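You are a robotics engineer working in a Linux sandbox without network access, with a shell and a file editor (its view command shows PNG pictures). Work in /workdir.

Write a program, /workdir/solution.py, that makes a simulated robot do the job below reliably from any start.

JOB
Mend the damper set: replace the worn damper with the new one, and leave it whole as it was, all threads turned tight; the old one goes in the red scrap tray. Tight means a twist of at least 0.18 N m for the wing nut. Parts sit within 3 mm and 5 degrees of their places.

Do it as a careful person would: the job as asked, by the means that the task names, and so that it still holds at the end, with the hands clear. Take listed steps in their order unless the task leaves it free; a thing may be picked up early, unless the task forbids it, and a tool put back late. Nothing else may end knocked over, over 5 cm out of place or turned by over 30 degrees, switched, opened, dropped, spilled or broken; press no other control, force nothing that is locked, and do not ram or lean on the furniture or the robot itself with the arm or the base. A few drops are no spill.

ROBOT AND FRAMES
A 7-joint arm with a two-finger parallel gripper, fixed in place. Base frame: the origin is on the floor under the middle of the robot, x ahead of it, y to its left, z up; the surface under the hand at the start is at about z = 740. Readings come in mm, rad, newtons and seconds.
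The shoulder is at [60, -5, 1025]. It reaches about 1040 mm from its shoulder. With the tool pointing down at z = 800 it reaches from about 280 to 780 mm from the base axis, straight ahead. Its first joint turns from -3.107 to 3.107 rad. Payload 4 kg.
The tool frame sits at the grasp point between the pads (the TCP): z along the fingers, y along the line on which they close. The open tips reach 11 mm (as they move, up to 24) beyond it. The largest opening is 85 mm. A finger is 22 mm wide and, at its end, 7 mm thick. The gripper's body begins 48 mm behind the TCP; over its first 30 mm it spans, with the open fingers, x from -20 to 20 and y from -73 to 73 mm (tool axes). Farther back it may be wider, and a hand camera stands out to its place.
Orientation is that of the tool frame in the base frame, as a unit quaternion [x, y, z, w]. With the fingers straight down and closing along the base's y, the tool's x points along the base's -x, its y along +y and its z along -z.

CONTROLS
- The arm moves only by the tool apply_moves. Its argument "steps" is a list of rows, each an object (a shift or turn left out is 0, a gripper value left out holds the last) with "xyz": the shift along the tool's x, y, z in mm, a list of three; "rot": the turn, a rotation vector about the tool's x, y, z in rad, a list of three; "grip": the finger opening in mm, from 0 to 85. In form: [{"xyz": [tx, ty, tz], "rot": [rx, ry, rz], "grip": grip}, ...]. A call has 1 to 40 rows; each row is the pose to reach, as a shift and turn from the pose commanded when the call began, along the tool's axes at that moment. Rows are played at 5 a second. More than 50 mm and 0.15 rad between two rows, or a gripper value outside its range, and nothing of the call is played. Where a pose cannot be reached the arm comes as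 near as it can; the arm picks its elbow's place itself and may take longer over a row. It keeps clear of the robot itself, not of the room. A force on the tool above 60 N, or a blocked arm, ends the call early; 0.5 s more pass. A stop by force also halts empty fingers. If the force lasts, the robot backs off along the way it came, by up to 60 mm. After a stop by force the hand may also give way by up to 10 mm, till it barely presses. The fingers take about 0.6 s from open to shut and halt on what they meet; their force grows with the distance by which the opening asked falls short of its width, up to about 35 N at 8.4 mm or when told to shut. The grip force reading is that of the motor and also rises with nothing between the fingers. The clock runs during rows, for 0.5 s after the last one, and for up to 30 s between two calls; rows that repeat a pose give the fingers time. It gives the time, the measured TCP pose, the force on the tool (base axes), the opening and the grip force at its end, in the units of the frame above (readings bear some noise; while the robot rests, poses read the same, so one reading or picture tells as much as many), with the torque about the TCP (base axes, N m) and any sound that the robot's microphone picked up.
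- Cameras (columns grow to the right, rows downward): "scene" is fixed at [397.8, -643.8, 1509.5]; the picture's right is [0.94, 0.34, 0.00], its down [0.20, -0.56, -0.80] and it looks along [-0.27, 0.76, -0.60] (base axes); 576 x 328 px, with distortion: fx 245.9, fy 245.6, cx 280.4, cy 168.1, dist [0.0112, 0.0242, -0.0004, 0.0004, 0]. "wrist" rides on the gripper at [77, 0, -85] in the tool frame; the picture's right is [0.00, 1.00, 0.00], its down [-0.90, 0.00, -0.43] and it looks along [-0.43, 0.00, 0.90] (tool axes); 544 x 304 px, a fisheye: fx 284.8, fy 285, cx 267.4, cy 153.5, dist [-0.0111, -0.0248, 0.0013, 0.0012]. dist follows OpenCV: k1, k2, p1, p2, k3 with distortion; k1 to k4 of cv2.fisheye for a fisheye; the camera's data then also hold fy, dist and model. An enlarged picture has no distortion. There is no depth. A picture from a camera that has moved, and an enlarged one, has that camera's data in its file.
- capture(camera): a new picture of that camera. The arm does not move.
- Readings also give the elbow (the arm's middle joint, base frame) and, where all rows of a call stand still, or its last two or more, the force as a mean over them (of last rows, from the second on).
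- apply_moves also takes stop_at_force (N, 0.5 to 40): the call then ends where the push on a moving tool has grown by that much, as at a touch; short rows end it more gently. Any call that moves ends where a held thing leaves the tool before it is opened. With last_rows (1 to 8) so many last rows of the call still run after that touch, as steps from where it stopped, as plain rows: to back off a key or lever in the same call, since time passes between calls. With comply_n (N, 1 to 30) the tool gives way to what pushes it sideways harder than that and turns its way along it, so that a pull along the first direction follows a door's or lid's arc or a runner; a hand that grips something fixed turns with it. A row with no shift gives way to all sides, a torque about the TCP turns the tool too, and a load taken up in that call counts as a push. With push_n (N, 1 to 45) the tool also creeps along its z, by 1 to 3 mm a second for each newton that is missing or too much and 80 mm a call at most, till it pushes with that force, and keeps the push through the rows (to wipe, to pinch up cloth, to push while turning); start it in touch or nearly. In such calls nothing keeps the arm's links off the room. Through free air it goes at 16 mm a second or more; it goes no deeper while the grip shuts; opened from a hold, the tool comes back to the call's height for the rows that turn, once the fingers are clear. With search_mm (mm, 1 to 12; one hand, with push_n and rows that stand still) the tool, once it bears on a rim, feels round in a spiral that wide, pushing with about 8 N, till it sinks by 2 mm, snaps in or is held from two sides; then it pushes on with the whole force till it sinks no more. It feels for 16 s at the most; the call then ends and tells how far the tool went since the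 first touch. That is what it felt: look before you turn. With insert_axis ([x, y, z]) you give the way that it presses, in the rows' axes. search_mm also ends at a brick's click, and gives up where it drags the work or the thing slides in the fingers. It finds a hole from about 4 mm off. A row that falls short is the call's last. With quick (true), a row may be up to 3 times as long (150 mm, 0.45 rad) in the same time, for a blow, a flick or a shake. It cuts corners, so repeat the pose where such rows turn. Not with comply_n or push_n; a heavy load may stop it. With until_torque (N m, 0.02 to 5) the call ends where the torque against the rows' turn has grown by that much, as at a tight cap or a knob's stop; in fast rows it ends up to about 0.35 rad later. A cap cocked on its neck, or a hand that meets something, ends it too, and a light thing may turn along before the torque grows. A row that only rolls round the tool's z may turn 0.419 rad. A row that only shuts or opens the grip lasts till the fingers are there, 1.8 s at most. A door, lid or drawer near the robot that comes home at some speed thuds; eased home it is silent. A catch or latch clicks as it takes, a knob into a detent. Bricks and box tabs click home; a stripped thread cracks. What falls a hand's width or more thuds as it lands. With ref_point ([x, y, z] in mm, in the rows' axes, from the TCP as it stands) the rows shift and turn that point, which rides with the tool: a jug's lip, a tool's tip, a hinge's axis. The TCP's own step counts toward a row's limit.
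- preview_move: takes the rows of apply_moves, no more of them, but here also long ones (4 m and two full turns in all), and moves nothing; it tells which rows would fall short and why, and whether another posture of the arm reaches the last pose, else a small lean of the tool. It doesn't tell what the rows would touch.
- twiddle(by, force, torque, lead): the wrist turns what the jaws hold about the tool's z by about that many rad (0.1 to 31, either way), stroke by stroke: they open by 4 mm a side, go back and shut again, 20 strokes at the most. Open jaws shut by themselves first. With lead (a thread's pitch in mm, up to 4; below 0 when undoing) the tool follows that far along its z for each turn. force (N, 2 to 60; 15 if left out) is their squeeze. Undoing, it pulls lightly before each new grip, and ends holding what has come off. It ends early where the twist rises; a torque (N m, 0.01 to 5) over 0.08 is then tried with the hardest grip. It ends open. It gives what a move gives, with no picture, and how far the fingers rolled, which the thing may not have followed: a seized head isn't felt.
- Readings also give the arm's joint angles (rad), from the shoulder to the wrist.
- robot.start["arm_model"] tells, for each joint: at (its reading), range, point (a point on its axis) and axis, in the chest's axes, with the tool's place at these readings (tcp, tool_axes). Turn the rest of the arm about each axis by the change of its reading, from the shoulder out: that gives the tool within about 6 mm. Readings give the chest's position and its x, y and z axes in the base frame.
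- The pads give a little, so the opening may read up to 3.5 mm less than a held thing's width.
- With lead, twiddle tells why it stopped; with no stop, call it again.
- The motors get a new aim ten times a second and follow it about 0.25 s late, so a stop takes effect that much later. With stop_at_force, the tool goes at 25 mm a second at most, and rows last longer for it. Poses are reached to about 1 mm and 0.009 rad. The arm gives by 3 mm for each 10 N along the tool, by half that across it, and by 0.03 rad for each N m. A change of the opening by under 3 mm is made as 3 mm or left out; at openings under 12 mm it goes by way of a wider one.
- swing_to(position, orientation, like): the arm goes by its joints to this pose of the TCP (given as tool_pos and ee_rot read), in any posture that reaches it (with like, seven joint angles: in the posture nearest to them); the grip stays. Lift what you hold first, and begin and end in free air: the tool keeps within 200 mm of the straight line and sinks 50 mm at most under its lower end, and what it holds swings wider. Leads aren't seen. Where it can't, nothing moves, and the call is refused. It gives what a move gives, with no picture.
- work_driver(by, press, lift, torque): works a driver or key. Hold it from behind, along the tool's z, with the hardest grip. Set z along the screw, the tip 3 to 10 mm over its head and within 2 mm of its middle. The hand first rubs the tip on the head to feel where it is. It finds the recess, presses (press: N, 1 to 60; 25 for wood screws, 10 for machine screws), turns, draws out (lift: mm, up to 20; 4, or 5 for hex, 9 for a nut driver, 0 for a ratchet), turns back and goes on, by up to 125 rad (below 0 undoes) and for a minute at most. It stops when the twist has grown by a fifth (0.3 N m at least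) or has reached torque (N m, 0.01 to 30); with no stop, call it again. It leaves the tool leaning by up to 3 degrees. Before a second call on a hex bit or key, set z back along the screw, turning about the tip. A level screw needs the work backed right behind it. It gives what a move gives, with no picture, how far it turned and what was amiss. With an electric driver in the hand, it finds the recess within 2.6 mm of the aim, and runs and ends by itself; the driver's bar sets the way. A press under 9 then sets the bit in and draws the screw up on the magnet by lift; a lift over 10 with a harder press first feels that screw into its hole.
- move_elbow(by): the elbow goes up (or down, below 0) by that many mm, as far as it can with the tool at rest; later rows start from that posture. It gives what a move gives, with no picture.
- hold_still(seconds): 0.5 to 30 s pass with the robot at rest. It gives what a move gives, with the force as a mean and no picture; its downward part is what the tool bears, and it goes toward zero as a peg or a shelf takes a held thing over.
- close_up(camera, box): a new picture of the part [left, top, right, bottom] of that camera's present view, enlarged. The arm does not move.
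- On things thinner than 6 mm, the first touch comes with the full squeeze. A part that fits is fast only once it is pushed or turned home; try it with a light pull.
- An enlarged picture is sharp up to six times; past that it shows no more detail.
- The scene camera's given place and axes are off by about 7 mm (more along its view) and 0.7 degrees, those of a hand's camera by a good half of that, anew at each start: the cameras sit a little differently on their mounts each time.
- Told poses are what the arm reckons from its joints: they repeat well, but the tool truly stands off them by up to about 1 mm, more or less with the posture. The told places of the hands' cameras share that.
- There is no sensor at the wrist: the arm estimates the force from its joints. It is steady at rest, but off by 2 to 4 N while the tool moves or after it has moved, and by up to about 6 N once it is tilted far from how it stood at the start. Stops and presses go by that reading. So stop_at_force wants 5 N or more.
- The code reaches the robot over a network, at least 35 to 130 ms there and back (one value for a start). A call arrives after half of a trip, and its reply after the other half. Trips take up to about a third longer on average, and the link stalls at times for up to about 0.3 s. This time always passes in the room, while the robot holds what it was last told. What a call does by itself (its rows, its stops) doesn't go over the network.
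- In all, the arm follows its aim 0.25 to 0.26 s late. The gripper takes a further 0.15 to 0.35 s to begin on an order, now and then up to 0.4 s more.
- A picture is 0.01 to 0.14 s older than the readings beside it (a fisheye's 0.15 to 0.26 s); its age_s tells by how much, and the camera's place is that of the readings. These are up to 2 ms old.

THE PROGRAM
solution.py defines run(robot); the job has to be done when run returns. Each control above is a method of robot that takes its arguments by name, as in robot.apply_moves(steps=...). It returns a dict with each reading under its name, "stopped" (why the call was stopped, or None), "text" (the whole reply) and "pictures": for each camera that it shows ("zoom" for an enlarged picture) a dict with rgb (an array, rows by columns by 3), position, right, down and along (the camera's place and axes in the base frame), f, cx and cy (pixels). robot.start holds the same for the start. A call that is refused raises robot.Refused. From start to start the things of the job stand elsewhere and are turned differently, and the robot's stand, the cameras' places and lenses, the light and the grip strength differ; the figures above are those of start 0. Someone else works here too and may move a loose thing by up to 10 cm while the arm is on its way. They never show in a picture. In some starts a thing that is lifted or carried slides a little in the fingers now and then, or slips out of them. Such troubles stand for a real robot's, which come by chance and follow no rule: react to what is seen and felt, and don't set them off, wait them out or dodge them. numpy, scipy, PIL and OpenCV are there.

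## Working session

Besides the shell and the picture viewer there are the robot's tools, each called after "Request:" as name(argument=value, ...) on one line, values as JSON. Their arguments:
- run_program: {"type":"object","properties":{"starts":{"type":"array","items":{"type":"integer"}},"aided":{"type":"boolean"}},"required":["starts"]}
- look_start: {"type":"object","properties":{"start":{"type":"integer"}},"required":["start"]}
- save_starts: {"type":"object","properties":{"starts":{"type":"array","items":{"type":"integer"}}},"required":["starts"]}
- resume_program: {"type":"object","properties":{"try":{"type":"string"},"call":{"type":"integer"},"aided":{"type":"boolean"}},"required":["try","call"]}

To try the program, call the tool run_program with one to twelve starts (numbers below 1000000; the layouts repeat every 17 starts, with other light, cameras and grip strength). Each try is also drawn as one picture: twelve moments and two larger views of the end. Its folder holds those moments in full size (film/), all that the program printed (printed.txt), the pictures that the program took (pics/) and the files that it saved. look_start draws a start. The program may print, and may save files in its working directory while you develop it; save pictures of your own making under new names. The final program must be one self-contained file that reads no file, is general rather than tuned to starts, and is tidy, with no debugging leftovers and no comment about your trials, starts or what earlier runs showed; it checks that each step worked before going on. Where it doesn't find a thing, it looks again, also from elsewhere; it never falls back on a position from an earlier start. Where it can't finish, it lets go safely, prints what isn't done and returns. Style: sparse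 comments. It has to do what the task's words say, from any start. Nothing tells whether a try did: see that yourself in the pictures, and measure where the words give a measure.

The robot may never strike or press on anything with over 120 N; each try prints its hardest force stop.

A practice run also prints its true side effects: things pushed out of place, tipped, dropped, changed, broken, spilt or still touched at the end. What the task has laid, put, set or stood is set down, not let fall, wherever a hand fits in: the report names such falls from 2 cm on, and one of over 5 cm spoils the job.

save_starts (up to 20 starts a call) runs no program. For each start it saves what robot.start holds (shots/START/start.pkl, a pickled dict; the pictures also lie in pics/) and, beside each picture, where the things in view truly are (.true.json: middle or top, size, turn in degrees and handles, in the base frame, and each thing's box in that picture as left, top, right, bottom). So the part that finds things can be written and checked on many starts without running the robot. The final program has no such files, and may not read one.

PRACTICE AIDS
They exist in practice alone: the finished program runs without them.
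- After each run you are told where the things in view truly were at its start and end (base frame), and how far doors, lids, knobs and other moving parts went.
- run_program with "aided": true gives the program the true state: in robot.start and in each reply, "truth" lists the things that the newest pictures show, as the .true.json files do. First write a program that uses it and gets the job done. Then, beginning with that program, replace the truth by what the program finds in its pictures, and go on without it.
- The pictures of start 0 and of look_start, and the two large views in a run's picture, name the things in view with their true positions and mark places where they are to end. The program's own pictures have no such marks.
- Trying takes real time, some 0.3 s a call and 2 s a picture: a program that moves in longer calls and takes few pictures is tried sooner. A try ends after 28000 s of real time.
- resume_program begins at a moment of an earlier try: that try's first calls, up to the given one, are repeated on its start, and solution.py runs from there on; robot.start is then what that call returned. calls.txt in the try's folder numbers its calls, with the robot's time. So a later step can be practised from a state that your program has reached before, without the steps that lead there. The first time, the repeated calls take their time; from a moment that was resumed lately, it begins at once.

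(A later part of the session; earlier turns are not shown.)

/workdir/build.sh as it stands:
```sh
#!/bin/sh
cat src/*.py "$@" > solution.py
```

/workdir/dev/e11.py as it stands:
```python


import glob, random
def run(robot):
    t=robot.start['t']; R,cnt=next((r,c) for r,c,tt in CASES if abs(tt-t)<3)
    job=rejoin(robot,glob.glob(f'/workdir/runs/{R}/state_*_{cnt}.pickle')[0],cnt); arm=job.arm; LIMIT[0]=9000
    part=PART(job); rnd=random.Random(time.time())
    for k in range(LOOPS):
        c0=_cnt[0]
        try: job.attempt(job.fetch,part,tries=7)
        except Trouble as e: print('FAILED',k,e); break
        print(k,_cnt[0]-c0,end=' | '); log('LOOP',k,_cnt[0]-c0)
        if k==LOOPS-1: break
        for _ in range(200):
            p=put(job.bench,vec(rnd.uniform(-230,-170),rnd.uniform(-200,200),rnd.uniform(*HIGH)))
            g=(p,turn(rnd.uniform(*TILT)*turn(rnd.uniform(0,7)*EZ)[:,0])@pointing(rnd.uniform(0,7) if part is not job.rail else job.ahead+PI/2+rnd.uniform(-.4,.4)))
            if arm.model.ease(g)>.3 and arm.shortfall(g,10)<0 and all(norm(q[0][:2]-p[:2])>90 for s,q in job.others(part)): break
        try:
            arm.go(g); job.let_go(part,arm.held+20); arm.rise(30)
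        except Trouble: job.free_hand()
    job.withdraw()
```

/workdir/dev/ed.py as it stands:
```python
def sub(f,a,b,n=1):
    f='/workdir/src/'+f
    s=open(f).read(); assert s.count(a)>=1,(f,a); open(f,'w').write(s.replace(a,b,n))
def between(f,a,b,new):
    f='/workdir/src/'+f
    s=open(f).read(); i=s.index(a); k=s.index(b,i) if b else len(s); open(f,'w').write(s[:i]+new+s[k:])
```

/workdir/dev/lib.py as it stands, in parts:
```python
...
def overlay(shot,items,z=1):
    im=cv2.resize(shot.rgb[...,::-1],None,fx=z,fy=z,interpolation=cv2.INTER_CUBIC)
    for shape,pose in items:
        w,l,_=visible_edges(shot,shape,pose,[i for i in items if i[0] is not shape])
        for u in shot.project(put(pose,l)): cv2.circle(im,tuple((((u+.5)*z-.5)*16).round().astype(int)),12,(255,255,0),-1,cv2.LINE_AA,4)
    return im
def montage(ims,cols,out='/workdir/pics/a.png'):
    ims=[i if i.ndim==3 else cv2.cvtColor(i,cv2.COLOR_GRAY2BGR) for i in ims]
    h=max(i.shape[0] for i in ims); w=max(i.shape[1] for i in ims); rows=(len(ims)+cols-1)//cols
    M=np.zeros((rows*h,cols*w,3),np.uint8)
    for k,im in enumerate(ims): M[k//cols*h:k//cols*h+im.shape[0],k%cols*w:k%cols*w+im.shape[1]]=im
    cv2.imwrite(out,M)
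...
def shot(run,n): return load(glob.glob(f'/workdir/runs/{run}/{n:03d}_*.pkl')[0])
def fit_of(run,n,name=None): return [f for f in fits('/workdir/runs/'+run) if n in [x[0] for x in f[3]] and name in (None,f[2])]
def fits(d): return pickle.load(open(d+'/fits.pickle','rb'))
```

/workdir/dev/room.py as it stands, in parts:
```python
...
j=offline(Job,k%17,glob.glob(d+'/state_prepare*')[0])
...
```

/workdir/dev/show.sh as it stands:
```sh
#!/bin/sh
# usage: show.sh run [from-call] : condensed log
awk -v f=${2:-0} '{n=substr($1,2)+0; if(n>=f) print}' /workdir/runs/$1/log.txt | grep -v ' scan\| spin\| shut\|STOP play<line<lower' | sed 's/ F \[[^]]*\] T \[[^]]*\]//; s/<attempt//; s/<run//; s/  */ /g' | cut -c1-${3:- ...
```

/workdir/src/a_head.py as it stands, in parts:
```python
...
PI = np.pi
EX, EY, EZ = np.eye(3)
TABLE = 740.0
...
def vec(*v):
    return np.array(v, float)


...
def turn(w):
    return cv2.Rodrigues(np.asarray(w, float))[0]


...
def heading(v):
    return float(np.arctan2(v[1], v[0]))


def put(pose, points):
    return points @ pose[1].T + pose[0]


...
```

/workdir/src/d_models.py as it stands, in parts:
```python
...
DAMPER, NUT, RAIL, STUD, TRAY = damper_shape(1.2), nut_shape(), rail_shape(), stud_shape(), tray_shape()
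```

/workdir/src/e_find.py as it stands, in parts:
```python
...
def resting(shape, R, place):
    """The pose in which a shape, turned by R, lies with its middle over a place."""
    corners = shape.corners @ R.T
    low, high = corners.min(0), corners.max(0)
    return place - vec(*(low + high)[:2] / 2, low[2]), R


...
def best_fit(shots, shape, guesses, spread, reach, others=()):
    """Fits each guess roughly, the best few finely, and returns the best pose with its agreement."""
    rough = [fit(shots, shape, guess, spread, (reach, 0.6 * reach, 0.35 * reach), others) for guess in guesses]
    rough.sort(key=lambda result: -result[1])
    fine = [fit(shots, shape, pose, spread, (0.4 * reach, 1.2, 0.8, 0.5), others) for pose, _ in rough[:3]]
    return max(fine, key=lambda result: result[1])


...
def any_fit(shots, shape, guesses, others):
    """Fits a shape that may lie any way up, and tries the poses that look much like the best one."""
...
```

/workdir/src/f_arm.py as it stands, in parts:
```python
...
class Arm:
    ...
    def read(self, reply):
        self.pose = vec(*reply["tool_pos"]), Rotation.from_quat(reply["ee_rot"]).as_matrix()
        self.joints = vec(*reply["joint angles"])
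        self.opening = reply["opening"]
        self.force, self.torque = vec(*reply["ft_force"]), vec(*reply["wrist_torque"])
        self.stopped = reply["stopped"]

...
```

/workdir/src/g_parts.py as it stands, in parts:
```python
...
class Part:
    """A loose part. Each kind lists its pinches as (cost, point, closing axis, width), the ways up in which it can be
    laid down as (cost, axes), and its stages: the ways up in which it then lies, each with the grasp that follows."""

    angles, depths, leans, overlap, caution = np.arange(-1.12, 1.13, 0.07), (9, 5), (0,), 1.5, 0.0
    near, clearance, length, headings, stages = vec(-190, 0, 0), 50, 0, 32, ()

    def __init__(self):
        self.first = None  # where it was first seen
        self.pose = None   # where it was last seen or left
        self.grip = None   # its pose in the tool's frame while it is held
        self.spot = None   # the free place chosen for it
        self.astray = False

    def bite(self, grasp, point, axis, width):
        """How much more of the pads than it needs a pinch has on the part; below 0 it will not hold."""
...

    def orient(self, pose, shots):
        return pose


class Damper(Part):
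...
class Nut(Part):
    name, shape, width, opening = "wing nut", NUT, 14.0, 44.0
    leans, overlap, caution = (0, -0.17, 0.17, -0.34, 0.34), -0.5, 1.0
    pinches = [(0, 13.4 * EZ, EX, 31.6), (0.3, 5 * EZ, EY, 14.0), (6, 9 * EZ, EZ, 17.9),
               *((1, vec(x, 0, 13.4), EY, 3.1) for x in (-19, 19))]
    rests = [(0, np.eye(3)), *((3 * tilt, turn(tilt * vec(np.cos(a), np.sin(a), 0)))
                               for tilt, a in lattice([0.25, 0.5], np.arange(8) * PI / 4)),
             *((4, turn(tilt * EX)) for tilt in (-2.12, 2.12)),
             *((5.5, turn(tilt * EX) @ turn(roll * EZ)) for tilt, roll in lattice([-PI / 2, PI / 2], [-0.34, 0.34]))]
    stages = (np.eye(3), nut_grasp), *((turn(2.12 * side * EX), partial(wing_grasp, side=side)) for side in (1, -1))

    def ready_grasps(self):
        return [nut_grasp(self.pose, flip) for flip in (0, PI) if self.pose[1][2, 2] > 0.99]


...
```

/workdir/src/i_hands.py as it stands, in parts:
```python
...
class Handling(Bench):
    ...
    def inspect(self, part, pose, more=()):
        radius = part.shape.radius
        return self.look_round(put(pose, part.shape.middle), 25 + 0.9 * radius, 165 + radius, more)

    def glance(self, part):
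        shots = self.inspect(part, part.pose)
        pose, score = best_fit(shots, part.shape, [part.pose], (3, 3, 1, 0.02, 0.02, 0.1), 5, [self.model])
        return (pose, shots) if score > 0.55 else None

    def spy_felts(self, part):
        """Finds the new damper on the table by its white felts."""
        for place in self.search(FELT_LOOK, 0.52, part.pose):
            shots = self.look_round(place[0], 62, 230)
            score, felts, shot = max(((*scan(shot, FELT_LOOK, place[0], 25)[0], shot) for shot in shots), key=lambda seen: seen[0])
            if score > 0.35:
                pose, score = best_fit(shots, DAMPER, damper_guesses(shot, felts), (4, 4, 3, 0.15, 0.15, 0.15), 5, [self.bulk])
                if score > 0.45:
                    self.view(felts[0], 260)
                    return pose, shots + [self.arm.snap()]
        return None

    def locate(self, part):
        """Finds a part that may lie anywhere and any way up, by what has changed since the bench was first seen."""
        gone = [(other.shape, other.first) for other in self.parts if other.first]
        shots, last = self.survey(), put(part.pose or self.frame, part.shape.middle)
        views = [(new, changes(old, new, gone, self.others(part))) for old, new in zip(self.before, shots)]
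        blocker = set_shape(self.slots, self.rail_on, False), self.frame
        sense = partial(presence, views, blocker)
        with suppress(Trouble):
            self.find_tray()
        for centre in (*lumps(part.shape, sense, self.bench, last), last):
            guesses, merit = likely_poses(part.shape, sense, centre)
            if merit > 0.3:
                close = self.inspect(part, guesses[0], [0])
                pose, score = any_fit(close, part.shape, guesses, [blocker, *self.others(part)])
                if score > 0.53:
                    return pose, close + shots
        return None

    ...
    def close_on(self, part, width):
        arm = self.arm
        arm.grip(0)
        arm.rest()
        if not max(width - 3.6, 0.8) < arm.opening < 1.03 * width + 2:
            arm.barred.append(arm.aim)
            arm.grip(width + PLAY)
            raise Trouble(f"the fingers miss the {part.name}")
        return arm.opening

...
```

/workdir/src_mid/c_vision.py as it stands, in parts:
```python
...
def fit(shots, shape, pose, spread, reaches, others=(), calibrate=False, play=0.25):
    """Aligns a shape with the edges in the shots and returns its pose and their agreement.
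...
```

```bash
cd /workdir && cat > /tmp/p.py <<'EOF'
exec(open('/workdir/dev/ed.py').read())
sub('g_parts.py','''    def orient(self, pose, shots):
        return pose

''','''    def rested(self, pose):
        """The pose, and those on the table that the part may have fallen into from there."""
        place, yaws = vec(*put(pose, self.shape.middle)[:2], TABLE), heading(pose[1][:, 0]) + np.arange(16) * PI / 8
        return [pose] + [resting(self.shape, turn(yaw * EZ) @ axes, place) for axes, _ in self.stages for yaw in yaws]

    def orient(self, pose, shots):
        return pose

''')
sub('i_hands.py','''        pose, score = best_fit(shots, part.shape, [part.pose], (3, 3, 1, 0.02, 0.02, 0.1), 5, [self.model])
        return (pose, shots) if score > 0.55 else None
''','''        for guesses in ([part.pose], part.rested(part.pose)):
            pose, score = best_fit(shots, part.shape, guesses, (3, 3, 1, 0.02, 0.02, 0.1), 5, [self.model])
            if score > 0.55:
                return pose, shots
        return None
''')
sub('i_hands.py','''any_fit(close, part.shape, guesses, [blocker''','''any_fit(close, part.shape, part.rested(guesses[0]) + guesses[1:], [blocker''')
EOF
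python3 /tmp/p.py && cat > /tmp/t.py <<'EOF'
exec(open('/workdir/dev/lib.py').read())
R='046_start20'
nut=Nut()
for f in fits('/workdir/runs/'+R):
    if f[1].startswith('best:glance') and f[4][1]<0.55 and f[2]=='NUT':
        shots=[shot(R,n) for n,_ in f[3]]
        t=time.time(); p,s=best_fit(shots,NUT,nut.rested(f[4][0]),(3,3,1,.02,.02,.1),5)
        print(f[0],[n for n,_ in f[3]],round(f[4][1],2),'->',round(s,2),p[0],p[1][2],round(time.time()-t,1))
shots=[shot(R,n) for n in (33,34,35)]
g=(vec(464.9,-171.3,750.3),fit_of(R,33)[0][4][0][1])
t=time.time(); p,s=any_fit(shots,NUT,nut.rested(g),[]); print(s,p[0],p[1][2],time.time()-t)
EOF
python3 /tmp/t.py; dev/show.sh 046_start20 900 230 | awk '{n=substr($1,2)+0; if(n<=1160) print}' | grep -v 'likely\|any_fit'; grep -n 'shut' runs/046_start20/log.txt | cut -c1-200 | sed -n 4,12p
```

```text
416 [21, 22] 0.16 -> 0.3 [ 463.97 -175.    739.79] [-0.   -0.03  1.  ] 1.6
523 [51, 52] 0.15 -> 0.29 [ 463.96 -174.75  739.46] [-0.01 -0.03  1.  ] 1.6
796 [104, 105] 0.18 -> 0.63 [ 469.18 -166.39  740.44] [-0.   -0.01  1.  ] 1.6
1387 [216, 217] 0.38 -> 0.75 [ 471.1  -172.67  740.82] [-0.01 -0.    1.  ] 1.6
1876 [315, 316] 0.21 -> 0.76 [ 464.86 -175.32  740.56] [ 0.01 -0.    1.  ] 1.6
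0.7272727272727273 [ 463.78 -175.82  740.64] [-0.01  0.    1.  ] 4.09468674659729
[909 1541s] LOCATED wing nut [545.3 111.6 747.4] up[ 0.34 0.94 -0. ] hd48
[909 1541s] found wing nut [545.3 111.6 747.4] up[ 0.34 0.94 -0. ] hd48
[909 1541s] TRUE wing nut [680.0, 268.0, 865.0] -90.0 0
[909 1541s] TRUE wing nut [552.0, 106.0, 747.0] 48.0 90
[912 1560s] spot wing nut [ 471. -171. 740.] [-210. -330. 0.]
[917 1571s] fit reach_for<take<pick_up NUT [134] 0.86 [545. 111.8 747.2] up[ 0.32 0.95 -0.01] hd49 d [-0.2 0.2 -0.2] [-0.5 0.6 0.8]
[919 1574s] lower reach_for<take<pick_up left 0.0 p [543.6 97.6 765.6] err [-1.13 0.03 0.06] [0.1 0.24 0.14] g 30.4 q [-0.17 0.9 0.08 2.2 -1.99 0.87 -0.1 ] 
[924 1580s] lower reach_for<take<pick_up left 3.4 p [544.5 97.1 763.9] err [-0.1 -0.1 -0.1] [0. 0. 0.] g 30.0 q [-0.17 0.91 0.08 2.2 -2.01 0.89 -0.08] 
[927 1584s] TROUBLE close_on<take<pick_up<lay_ready the fingers miss the wing nut
[927 1584s] TROUBLE attempt the fingers miss the wing nut
[936 1600s] fit best:glance<find<lay_ready NUT [135, 136] 0.78 [548.1 108.5 747.2] up[ 0.34 0.94 -0.01] hd51
[936 1600s] found wing nut [548.1 108.5 747.2] up[ 0.34 0.94 -0.01] hd51
[936 1600s] TRUE wing nut [680.0, 268.0, 865.0] -90.0 0
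[936 1600s] TRUE wing nut [556.0, 103.0, 747.0] 51.0 90
[939 1610s] spot wing nut [ 471. -171. 740.] [-210. -330. 0.]
[951 1638s] SWING go<reach_for<take p [ 543.1 92.8 1083.1] err [0.51 0.49 0.39] [-0.07 -0.02 -0.04] g 30.0 q [-0.31 0.12 -0.02 2.17 -1.5 0.81 2.2 ] 
[954 1642s] fit reach_for<take<pick_up NUT [138] 0.87 [547.3 108.2 747.2] up[ 0.34 0.94 -0.01] hd51 d [-0.7 -0.3 -0. ] [ 0. 0. -0.2]
[956 1645s] lower reach_for<take<pick_up left 0.0 p [542.2 91.9 764.1] err [ 0.41 -0.13 -0.01] [-0.03 -0.11 0.14] g 30.0 q [ 0.21 1.23 0.65 2.34 -2.26 1.73 3.06] 
[960 1650s] lower reach_for<take<pick_up left 3.7 p [542.1 92.2 762.8] err [ 0. 0. -0.1] [-0.02 0.06 -0.04] g 30.0 q [ 0.21 1.23 0.65 2.34 -2.26 1.73 3.06] 
[963 1654s] TROUBLE close_on<take<pick_up<lay_ready the fingers miss the wing nut
[963 1654s] TROUBLE attempt the fingers miss the wing nut
[973 1674s] fit best:glance<find<lay_ready NUT [139, 140] 0.67 [550. 104.5 746.9] up[ 0.35 0.94 -0.01] hd44
[973 1674s] found wing nut [550. 104.5 746.9] up[ 0.35 0.94 -0.01] hd44
[973 1674s] TRUE wing nut [680.0, 268.0, 865.0] -90.0 0
[973 1674s] TRUE wing nut [557.0, 98.0, 747.0] 44.0 90
[977 1685s] spot wing nut [ 471. -171. 740.] [-210. -330. 0.]
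[977 1685s] SHOVE wing nut 20.065717703246015 ('[558.1 70.1 768.9] up[ 0. 0. -1.] hd0', array([ 0., 53., 0.]))
[983 1702s] lower shove<pick_up<lay_ready left 0.0 p [558.7 70.2 769.8] err [0.65 0.12 0.94] [ 0.11 0.34 -0.11] g 0.0 q [ 0.09 0.8 -0.07 1.64 0.08 0.71 -0.2 ] 
[984 1707s] STOP play<line<shove stopped in row 18: the force on the tool changed by as much as was asked; the commanded pose now lies on the row's line, as far along as the tool got
[1034 1781s] LOCATED wing nut [543.9 137.4 747.6] up[ 0.34 0.94 -0. ] hd55
[1034 1781s] found wing nut [543.9 137.4 747.6] up[ 0.34 0.94 -0. ] hd55
[1034 1781s] TRUE wing nut [680.0, 268.0, 865.0] -90.0 0
[1034 1781s] TRUE wing nut [552.0, 133.0, 747.0] 55.0 90
[1047 1819s] SWING go<reach_for<take p [ 541.4 123.8 1082.5] err [-0.58 0.5 -0.25] [ 0.08 0.11 -0.08] g 30.0 q [-0.24 0.14 -0.02 2.15 -1.5 0.81 2.19] 
[1050 1824s] fit reach_for<take<pick_up NUT [155] 0.94 [543.2 137. 747.6] up[ 0.34 0.94 -0. ] hd55 d [-0.7 -0.4 -0. ] [ 0. 0. -0.]
[1052 1827s] lower reach_for<take<pick_up left 0.0 p [541.6 123.2 764.4] err [0.32 0.27 0.25] [ 0.08 0.11 -0.05] g 30.0 q [ 0.27 1.22 0.64 2.33 -2.26 1.7 3.06] 
[1057 1832s] lower reach_for<take<pick_up left 3.5 p [541.8 122.7 762.6] err [0. 0. 0.] [0. 0. 0.] g 30.0 q [ 0.26 1.23 0.64 2.31 -2.25 1.71 3.06] 
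[1060 1836s] TROUBLE close_on<take<pick_up<lay_ready the fingers miss the wing nut
[1060 1836s] TROUBLE attempt the fingers miss the wing nut
[1071 1858s] fit best:glance<find<lay_ready NUT [156, 157] 0.57 [548.5 135.1 746.9] up[ 0.34 0.94 -0.03] hd50
[1071 1858s] found wing nut [548.5 135.1 746.9] up[ 0.34 0.94 -0.03] hd50
[1071 1858s] TRUE wing nut [680.0, 268.0, 865.0] -90.0 0
[1071 1858s] TRUE wing nut [556.0, 129.0, 747.0] 48.0 90
[1075 1868s] spot wing nut [ 471. -171. 740.] [-210. -330. 0.]
[1075 1868s] SHOVE wing nut 19.374071453603555 ('[554.9 97.2 764.9] up[ 0. 0. -1.] hd0', array([ 0., 53., 0.]))
[1081 1885s] lower shove<pick_up<lay_ready left 0.0 p [555.6 97.2 765.3] err [0.66 0.01 0.42] [-0.11 0.11 0.11] g 0.0 q [ 0.07 0.82 -0.19 1.63 0.22 0.71 -0.37] 
[1110 1931s] go view<view<survey p [ 463.5 408.7 1070.2] err [-0.04 -0.45 -1.57] [0.04 0.28 0.13] g 85.3 q [ 0.79 0.47 -0.29 1.27 0.52 1.24 -1.17] 
[1132 1965s] LOCATED wing nut [552.3 178.1 747.3] up[ 0.34 0.94 -0.01] hd19
[1132 1965s] found wing nut [552.3 178.1 747.3] up[ 0.34 0.94 -0.01] hd19
[1132 1965s] TRUE wing nut [680.0, 268.0, 865.0] -90.0 0
[1132 1965s] TRUE wing nut [555.0, 170.0, 747.0] 19.0 90
[1138 1983s] fit reach_for<take<pick_up NUT [172] 0.76 [552.2 178. 747.3] up[ 0.34 0.94 -0.01] hd19 d [-0. -0.1 -0. ] [ 0.1 0.2 -0.1]
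[1140 1986s] lower reach_for<take<pick_up left 0.0 p [551.4 168.5 767.2] err [ 0.03 0.54 -0.29] [0.2 0.1 0.4] g 29.5 q [ 0.3 0.73 -0.02 1.9 -0.04 0.23 0.06] 
[1145 1992s] lower reach_for<take<pick_up left 3.4 p [550.9 167.7 765.9] err [-0.2 0.2 0. ] [ 0.02 0. -0.11] g 29.5 q [ 0.3 0.73 -0.02 1.9 -0.04 0.23 0.06] 
[1147 1995s] hold take<pick_up<lay_ready wing nut 18.1 tool z [ 0.26 0.1 -0.96]
[1150 1997s] fit look_in_hand<lay<put_down NUT [173] 0.9 [-1.1 -8.9 19.6] up[-0.05 -1. -0. ] hd0 d [-0.2 0.4 -0.1] [-0. -0.6 0.4]
[1150 1997s] way wing nut [ 461.2 -178.2 746.8] up[0.33 0.94 0. ] hd124 tool z [-0.16 0.23 -0.96]
[1151 1998s] STOP play<line<go stopped in row 4: the held thing left the tool; the commanded pose is now the measured one
[1151 1998s] TROUBLE check_hold<play<line<go a part slipped out of the fingers
[1151 1998s] TROUBLE attempt a part slipped out of the fingers
[1152 2000s] let go wing nut [552.1 178. 842.9] up[ 0.33 0.94 -0.02] hd19
89:[658 1142s] shut p [523.2  80.3 767.4] err [ 0.33 -0.72 -0.35] [ 0.4  -0.44 -0.07] F [ 2.1  1.5 -1.3] T [-0.27  0.3  -0.17] g 32.1 q [ 0.28  0.75  0.18  1.78 -0.22  0.62  0.53] 
103:[696 1198s] shut p [ 472.  -171.   766.8] err [0.33 0.08 0.27] [-0.08 -0.08  0.  ] F [ 2.2  1.2 -1.3] T [-0.17  0.24 -0.08] g 14.0 q [-0.6   0.75 -0.31  1.85  0.38  0.6   1.64] 
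121:[767 1322s] shut p [475.3  92.5 763.2] err [ 0.  -0.6  1.2] [ 0.16  0.02 -0.16] F [-1.7  1.1 10.6] T [-0.29  0.28 -0.06] g 31.2 q [ 0.42  0.71  0.3   1.94 -0.38  0.55 -1.2 ] 
141:[856 1462s] shut p [ 468.6 -166.6  766.4] err [-0.28 -0.28  0.06] [0.2  0.25 0.05] F [ 1.1  0.8 -1.6] T [-0.11  0.24  0.02] g 14.0 q [-0.4   0.72 -0.01  1.87  0.01  0.56  0.58] 
160:[925 1581s] shut p [544.9  97.6 767.4] err [0.3 0.4 3.4] [-0.1  -0.04 -0.04] F [0.3 1.7 5.5] T [ 0.06  0.32 -0.19] g 9.2 q [-0.17  0.9   0.08  2.2  -2.    0.88 -0.09] 
173:[961 1652s] shut p [542.3  93.  764.2] err [0.2 0.8 1.3] [ 0.14 -0.23 -0.57] F [0.9 1.6 4.2] T [ 0.18  0.24 -0.43] g 9.2 q [ 0.21  1.23  0.64  2.35 -2.28  1.74  3.07] 
182:[978 1694s] shut p [ 484.  -188.6  962.5] err [-0.25 -0.54  0.03] [0.33 0.5  0.07] F [-0.5  1.2 -1.7] T [-0.11 -0.15 -0.14] g 0.0 q [-0.64  0.35 -0.13  1.75 -0.17  0.89  0.61] 
199:[1058 1834s] shut p [541.9 122.9 764.5] err [0.1 0.2 1.9] [ 0.06 -0.14  0.02] F [-0.1  3.1  2.9] T [ 0.08  0.15 -0.46] g 9.2 q [ 0.26  1.22  0.64  2.32 -2.25  1.71  3.06] 
208:[1076 1877s] shut p [ 484.6 -188.7  961.8] err [ 0.35 -0.64 -0.67] [ 0.03  0.4  -0.32] F [-0.2  2.4 -1.4] T [-0.28 -0.16 -0.14] g 0.0 q [-0.8   0.37 -0.34  1.75 -0.07  0.88  0.5 ] 
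```

```bash
cd /workdir && cat > /tmp/t.py <<'EOF'
exec(open('/workdir/dev/lib.py').read())
R='046_start20'
P=(vec(463.7,-175.9,740.3),turn(np.radians(125)*EZ))
ims=[]
for ns in ((21,22),(33,34,35)):
    shots=[shot(R,n) for n in ns]
    p,s=fit(shots,NUT,P,(3,3,1,.02,.02,.1),(2,1.2,.8,.5)); print(s,p[0],p[1][2])
    for x in shots:
        print(fit([x],NUT,P,(3,3,1,.02,.02,.1),(2,1.2,.8,.5)))
        ims.append(cv2.resize(overlay(x,[(NUT,p)]),(400,400)))
montage(ims,3)
EOF
python3 /tmp/t.py
```

```text
0.7679856115107914 [ 463.85 -175.87  740.73] [-0.01  0.    1.  ]
((array([ 463.69, -175.34,  739.96]), array([[-0.57, -0.82, -0.  ],
       [ 0.82, -0.57, -0.  ],
       [-0.  , -0.  ,  1.  ]])), np.float64(0.7517985611510791))
((array([ 463.93, -176.27,  740.21]), array([[-0.57, -0.82,  0.01],
       [ 0.82, -0.57,  0.01],
       [-0.  ,  0.01,  1.  ]])), np.float64(0.7725631768953068))
0.7177033492822966 [ 463.75 -175.79  740.6 ] [-0.01  0.    1.  ]
((array([ 463.96, -176.07,  740.17]), array([[-0.57, -0.82,  0.  ],
       [ 0.82, -0.57,  0.01],
       [-0.  ,  0.01,  1.  ]])), np.float64(0.7153024911032029))
((array([ 463.28, -175.8 ,  739.78]), array([[-0.58, -0.81, -0.  ],
       [ 0.81, -0.58,  0.01],
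       [-0.01,  0.  ,  1.  ]])), np.float64(0.7355072463768116))
((array([ 463.64, -175.31,  740.08]), array([[-0.57, -0.82, -0.01],
       [ 0.82, -0.57,  0.  ],
       [-0.01, -0.01,  1.  ]])), np.float64(0.7697841726618705))
```

View /workdir/pics/a.png

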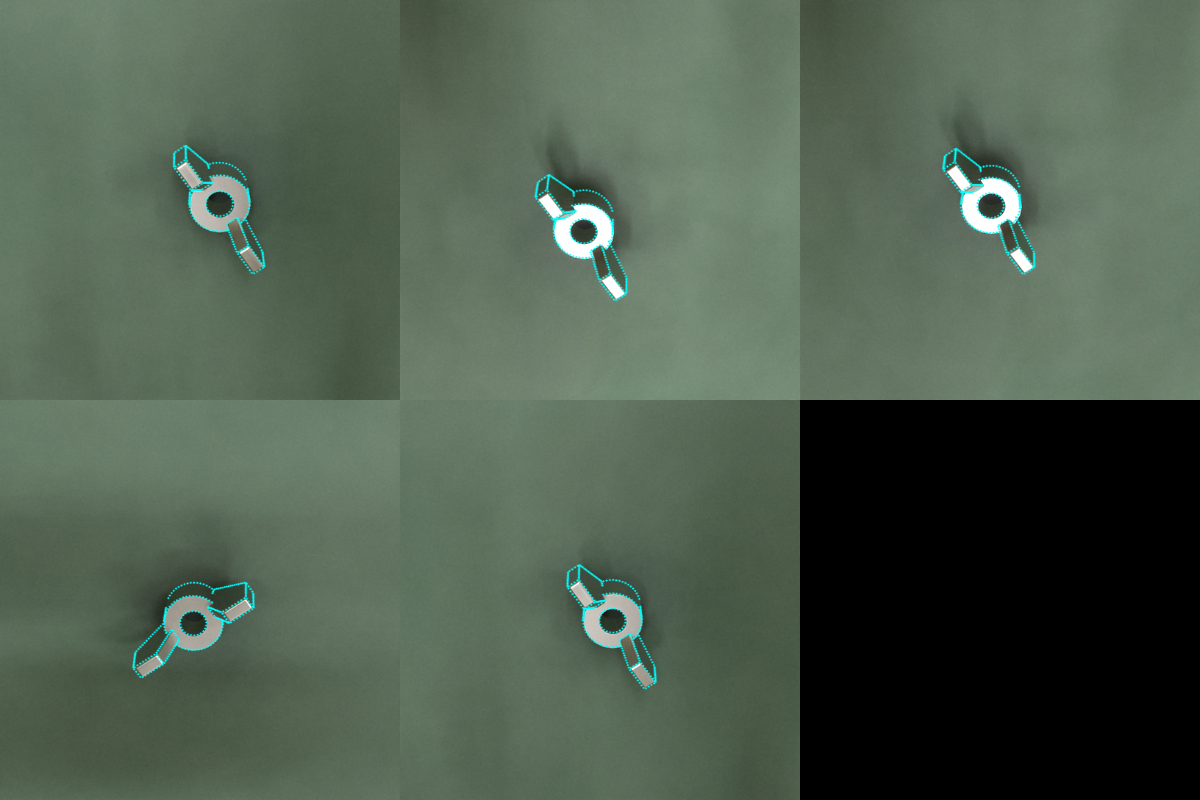

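```bash
cd /workdir && cat > /tmp/p.py <<'EOF'
exec(open('/workdir/dev/ed.py').read())
between('i_hands.py','    def glance(','    def spy_felts','''    def glance(self, part):
        shots, guesses = self.inspect(part, part.pose), [part.pose]
        for _ in range(3):
            pose, score = best_fit(shots, part.shape, guesses, (3, 3, 1, 0.02, 0.02, 0.1), 5, [self.model])
            if score > 0.55:
                return pose, shots
            guesses = part.rested(pose)
        return None

''')
sub('i_hands.py','if not max(width - 3.6, 0.8) < arm.opening','if not np.clip(width - 3.6, 0.8, part.slimmest) < arm.opening')
sub('g_parts.py','''    near, clearance, length, headings, stages = vec(-190, 0, 0), 50, 0, 32, ()
''','''    near, clearance, length, headings, stages = vec(-190, 0, 0), 50, 0, 32, ()
    slimmest = np.inf  # fingers that stay this far apart hold the part, though not as was meant
''')
sub('g_parts.py','leans, overlap, caution = (0, -0.17, 0.17, -0.34, 0.34), -0.5, 1.0','leans, overlap, caution, slimmest = (0, -0.17, 0.17, -0.34, 0.34), -0.5, 1.0, 8.0')
EOF
python3 /tmp/p.py && cat > /tmp/t.py <<'EOF'
exec(open('/workdir/dev/lib.py').read())
R='046_start20'
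nut=Nut()
for f in fits('/workdir/runs/'+R):
    if f[1].startswith('best:glance') and f[4][1]<0.55 and f[2]=='NUT':
        shots=[shot(R,n) for n,_ in f[3]]; p=f[4][0]
        for k in range(2):
            p,s=best_fit(shots,NUT,nut.rested(p),(3,3,1,.02,.02,.1),5)
            print(f[0],[n for n,_ in f[3]],round(f[4][1],2),'->',round(s,2),p[0],p[1][2],np.degrees(heading(p[1][:,0])))
EOF
python3 /tmp/t.py; cat dev/e11.py > /tmp/e.py && cat >> /tmp/e.py <<'EOF'
CASES=[('033_start20',290,478.1),('033_start32',292,461.1),('033_start22',282,454.0)]; PART=lambda j:j.nuts[0]; LOOPS=8; HIGH=(80,120); TILT=(0.7,1.1)
EOF
./build.sh dev/dbg.py /tmp/e.py
```

```text
416 [21, 22] 0.16 -> 0.3 [ 463.97 -175.    739.79] [-0.   -0.03  1.  ] -61.07837782716071
416 [21, 22] 0.16 -> 0.76 [ 463.86 -175.86  740.8 ] [ 0.01 -0.    1.  ] -55.3160750316554
523 [51, 52] 0.15 -> 0.29 [ 463.96 -174.75  739.46] [-0.01 -0.03  1.  ] -61.214559509051654
523 [51, 52] 0.15 -> 0.76 [ 463.83 -175.77  740.42] [0.01 0.   1.  ] -55.34335136969951
796 [104, 105] 0.18 -> 0.63 [ 469.18 -166.39  740.44] [-0.   -0.01  1.  ] -166.52097776396542
796 [104, 105] 0.18 -> 0.78 [ 469.22 -166.3   740.81] [-0.  0.  1.] -168.38899490242247
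1387 [216, 217] 0.38 -> 0.75 [ 471.1  -172.67  740.82] [-0.01 -0.    1.  ] -179.44333491153566
1387 [216, 217] 0.38 -> 0.75 [ 471.1  -172.67  740.82] [-0.01 -0.    1.  ] -179.4393359218209
1876 [315, 316] 0.21 -> 0.76 [ 464.86 -175.32  740.56] [ 0.01 -0.    1.  ] -56.66935863077316
1876 [315, 316] 0.21 -> 0.76 [ 464.87 -175.34  740.58] [ 0.01 -0.    1.  ] -56.670651470478234
```

Request:
resume_program(try="033_start32", call=292, aided=true)

```text
start 32: the program ran to its end; ended at 2442 s after 1224 calls; force stops 0; side effects: none; picture: runs/047_start32/film.png
truly, at the start (base frame, mm): damper middle [630.0, 381.0, 802.0], turned -90.0 degrees; damper middle [630.0, 352.0, 802.0], turned -90.0 degrees; damper middle [630.0, 323.0, 802.0], turned -90.0 degrees; new damper middle [635.0, 62.0, 764.0], turned -65.0 degrees; damper middle [630.0, 265.0, 802.0], turned -90.0 degrees; damper middle [630.0, 236.0, 802.0], turned -90.0 degrees; damper rail middle [630.0, 310.0, 848.0], turned -90.0 degrees; wing nut middle [630.0, 418.0, 865.0], turned -90.0 degrees; wing nut middle [630.0, 202.0, 865.0], turned -90.0 degrees; worn damper middle [630.0, 294.0, 802.0], turned -90.0 degrees; red scrap tray top [609.0, 569.0, 744.0], turned 69.0 degrees
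truly, at the end (base frame, mm): damper middle [630.0, 381.0, 802.0], turned -90.0 degrees; damper middle [630.0, 352.0, 802.0], turned -90.0 degrees; damper middle [630.0, 323.0, 802.0], turned -90.0 degrees; new damper middle [351.0, 378.0, 751.0], turned -36.0 degrees; damper middle [630.0, 265.0, 802.0], turned -90.0 degrees; damper middle [630.0, 236.0, 802.0], turned -90.0 degrees; damper rail middle [630.0, 310.0, 848.0], turned -90.0 degrees; wing nut middle [630.0, 418.0, 865.0], turned -90.0 degrees; wing nut middle [391.0, 279.0, 749.0], turned 180.0 degrees; worn damper middle [630.0, 294.0, 802.0], turned -90.0 degrees; red scrap tray top [609.0, 569.0, 744.0], turned 69.0 degrees; damper stand middle [537.0, 112.0, 766.0], turned -58.0 degrees; scrap tray middle [609.0, 569.0, 752.0], turned -111.0 degrees; key slip middle [640.0, 1.0, 757.0], turned 0.0 degrees; bass key block middle [612.0, -57.0, 784.0], turned -90.0 degrees
0 23 | 1 157 | 2 111 | 3 108 | 4 148 | 5 214 | 6 197 | 7 199 |
```

```bash
cd /workdir && dev/show.sh 047_start32 292 220 | grep 'LOOP\|TROUBLE\|found\|hold\|way \|SHOVE\|STOP\|LOCATED' | grep -v 'TROUBLE attempt' | cut -c1-140 | head -90
```

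```text
[302 475s] found wing nut [451. 188.7 741.2] up[ 0. -0.01 1. ] hd90
[314 493s] hold take<fetch wing nut 13.9 tool z [ 0.01 -0. -1. ]
[315 494s] LOOP 0 23
[373 571s] LOCATED wing nut [475.8 266.7 747.5] up[-0.33 0.94 -0.01] hd117
[373 571s] found wing nut [475.8 266.7 747.5] up[-0.33 0.94 -0.01] hd117
[391 611s] hold take<pick_up<lay_ready wing nut 31.9 tool z [ 0.07 -0.14 -0.99]
[394 613s] way wing nut [390.8 275.4 743.4] up[0. 0.48 0.88] hd-169 tool z [-0.34 0.81 -0.47]
[464 728s] LOCATED wing nut [391.1 273.7 740.8] up[ 0.01 -0. 1. ] hd-167
[464 728s] found wing nut [391.1 273.7 740.8] up[ 0.01 -0. 1. ] hd-167
[477 758s] hold take<fetch wing nut 13.9 tool z [ 0. -0.01 -1. ]
[478 760s] LOOP 1 157
[533 842s] LOCATED wing nut [463.7 303.7 747.2] up[-0.33 -0.94 -0.01] hd70
[533 842s] found wing nut [463.7 303.7 747.2] up[-0.33 -0.94 -0.01] hd70
[551 885s] hold take<pick_up<lay_ready wing nut 31.3 tool z [ 0.01 0. -1. ]
[554 887s] way wing nut [392. 274.3 745.6] up[-0. -0.48 0.88] hd23 tool z [-0.03 0.89 -0.45]
[582 933s] found wing nut [391.9 274.4 740.6] up[ 0. -0. 1.] hd26
[594 953s] hold take<fetch wing nut 13.9 tool z [ 0. 0.01 -1. ]
[595 954s] LOOP 2 111
[651 1034s] LOCATED wing nut [374.5 559.6 751.3] up[ 0.01 -0.85 -0.52] hd-113
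[651 1034s] found wing nut [374.5 559.6 751.3] up[ 0.01 -0.85 -0.52] hd-113
[668 1072s] hold take<pick_up<lay_ready wing nut 31.9 tool z [-0.68 0.28 -0.67]
[671 1074s] way wing nut [391.9 276.6 743.9] up[-0. -0.25 0.97] hd45 tool z [-0.59 0.6 -0.54]
[695 1117s] found wing nut [392.9 274.6 740.5] up[-0.01 -0. 1. ] hd46
[708 1137s] hold take<fetch wing nut 13.9 tool z [-0. -0. -1.]
[709 1139s] LOOP 3 108
[765 1220s] LOCATED wing nut [393.3 422.7 759.1] up[-0. 0.01 -1. ] hd-81
[765 1220s] found wing nut [393.3 422.7 759.1] up[-0. 0.01 -1. ] hd-81
[782 1261s] hold take<pick_up<lay_ready wing nut 31.9 tool z [ 0.64 0.1 -0.76]
[785 1263s] way wing nut [397.7 270.9 752.7] up[ 0. 0.85 -0.52] hd-135 tool z [-0.22 0.22 -0.95]
[809 1299s] found wing nut [397.6 271.5 751.4] up[ 0. 0.85 -0.52] hd-135
[824 1318s] hold take<pick_up<lay_ready wing nut 31.6 tool z [ 0.53 -0.53 -0.66]
[827 1321s] way wing nut [390.8 275.4 743.4] up[0. 0.48 0.88] hd-169 tool z [-0.14 0.67 -0.73]
[849 1354s] found wing nut [391.1 275.6 738.1] up[ 0.01 -0.01 1. ] hd-170
[862 1377s] hold take<fetch wing nut 13.9 tool z [ 0. 0. -1.]
[863 1378s] LOOP 4 148
[920 1462s] LOCATED wing nut [475.1 314.7 751.1] up[-0. -0.85 -0.52] hd-58
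[920 1462s] found wing nut [475.1 314.7 751.1] up[-0. -0.85 -0.52] hd-58
[937 1498s] hold take<pick_up<lay_ready wing nut 31.9 tool z [ 0.12 0.07 -0.99]
[940 1500s] way wing nut [381.7 286.7 750.8] up[ 0. -0.85 -0.52] hd-135 tool z [ 0.1 -0.1 -0.99]
[963 1534s] found wing nut [383.1 286.4 751.3] up[-0. -0.85 -0.52] hd-135
[978 1558s] hold take<pick_up<lay_ready wing nut 31.9 tool z [-0.55 0.57 -0.61]
[981 1560s] way wing nut [389.7 279.9 743.7] up[-0. -0.25 0.97] hd-180 tool z [ 0.02 -0.8 -0.6 ]
[1004 1597s] found wing nut [389.2 280.5 740.9] up[ 0. -0.01 1. ] hd-180
[1012 1611s] TROUBLE reach_for<take<fetch the wing nut is not where it was
[1071 1704s] LOCATED wing nut [456.9 242.9 740.8] up[-0. 0. 1.] hd15
[1071 1704s] found wing nut [456.9 242.9 740.8] up[-0. 0. 1.] hd15
[1082 1730s] hold take<fetch wing nut 13.9 tool z [-0. -0. -1.]
[1083 1732s] LOOP 5 214
[1137 1808s] LOCATED wing nut [398.7 527.5 758.8] up[ 0. 0.01 -1. ] hd-81
[1137 1808s] found wing nut [398.7 527.5 758.8] up[ 0. 0.01 -1. ] hd-81
[1156 1850s] hold take<pick_up<lay_ready wing nut 31.9 tool z [ 0.78 0.13 -0.61]
[1159 1852s] way wing nut [397.7 270.9 752.3] up[ 0. 0.85 -0.52] hd-135 tool z [-0.08 0.08 -0.99]
[1182 1886s] found wing nut [397.8 270. 751.5] up[ 0.01 0.85 -0.52] hd-135
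[1198 1910s] hold take<pick_up<lay_ready wing nut 31.3 tool z [ 0.52 -0.53 -0.67]
[1201 1912s] way wing nut [390.8 275.4 743.4] up[0. 0.48 0.88] hd-169 tool z [-0.16 0.62 -0.77]
[1273 2022s] LOCATED wing nut [390.2 274.4 741.1] up[ 0.01 -0. 1. ] hd-169
[1273 2022s] found wing nut [390.2 274.4 741.1] up[ 0.01 -0. 1. ] hd-169
[1286 2054s] hold take<fetch wing nut 13.9 tool z [ 0.01 0. -1. ]
[1287 2055s] LOOP 6 197
[1348 2153s] LOCATED wing nut [485.8 538.5 747. ] up[-0.33 -0.94 -0. ] hd-42
[1348 2153s] found wing nut [485.8 538.5 747. ] up[-0.33 -0.94 -0. ] hd-42
[1366 2197s] hold take<pick_up<lay_ready wing nut 18.0 tool z [ 0. 0. -1.]
[1369 2199s] way wing nut [389.7 269.8 747. ] up[-0.33 -0.94 0. ] hd0 tool z [-0.01 0.01 -1. ]
[1393 2241s] found wing nut [388.6 269.3 747.3] up[-0.33 -0.94 -0.01] hd1
[1408 2258s] hold take<pick_up<lay_ready wing nut 13.6 tool z [ 0. 0. -1.]
[1411 2260s] way wing nut [394.7 269. 747.4] up[-0.33 -0.94 0. ] hd23 tool z [-0.05 0.04 -1. ]
[1483 2379s] LOCATED wing nut [402.9 269.3 740.4] up[-0.01 0. 1. ] hd145
[1483 2379s] found wing nut [402.9 269.3 740.4] up[-0.01 0. 1. ] hd145
[1496 2408s] hold take<fetch wing nut 13.9 tool z [ 0. -0. -1.]
[1497 2409s] LOOP 7 199
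[1503 2422s] way wing nut [389.7 278.8 740. ] up[0. 0. 1.] hd0 tool z [-0. 0. -1.]
```

```bash
cd /workdir && cp -r src src_047 && ./build.sh dev/dbg.py && python3 -c "import ast;ast.parse(open('solution.py').read())" && echo ok
```

```text
ok
```

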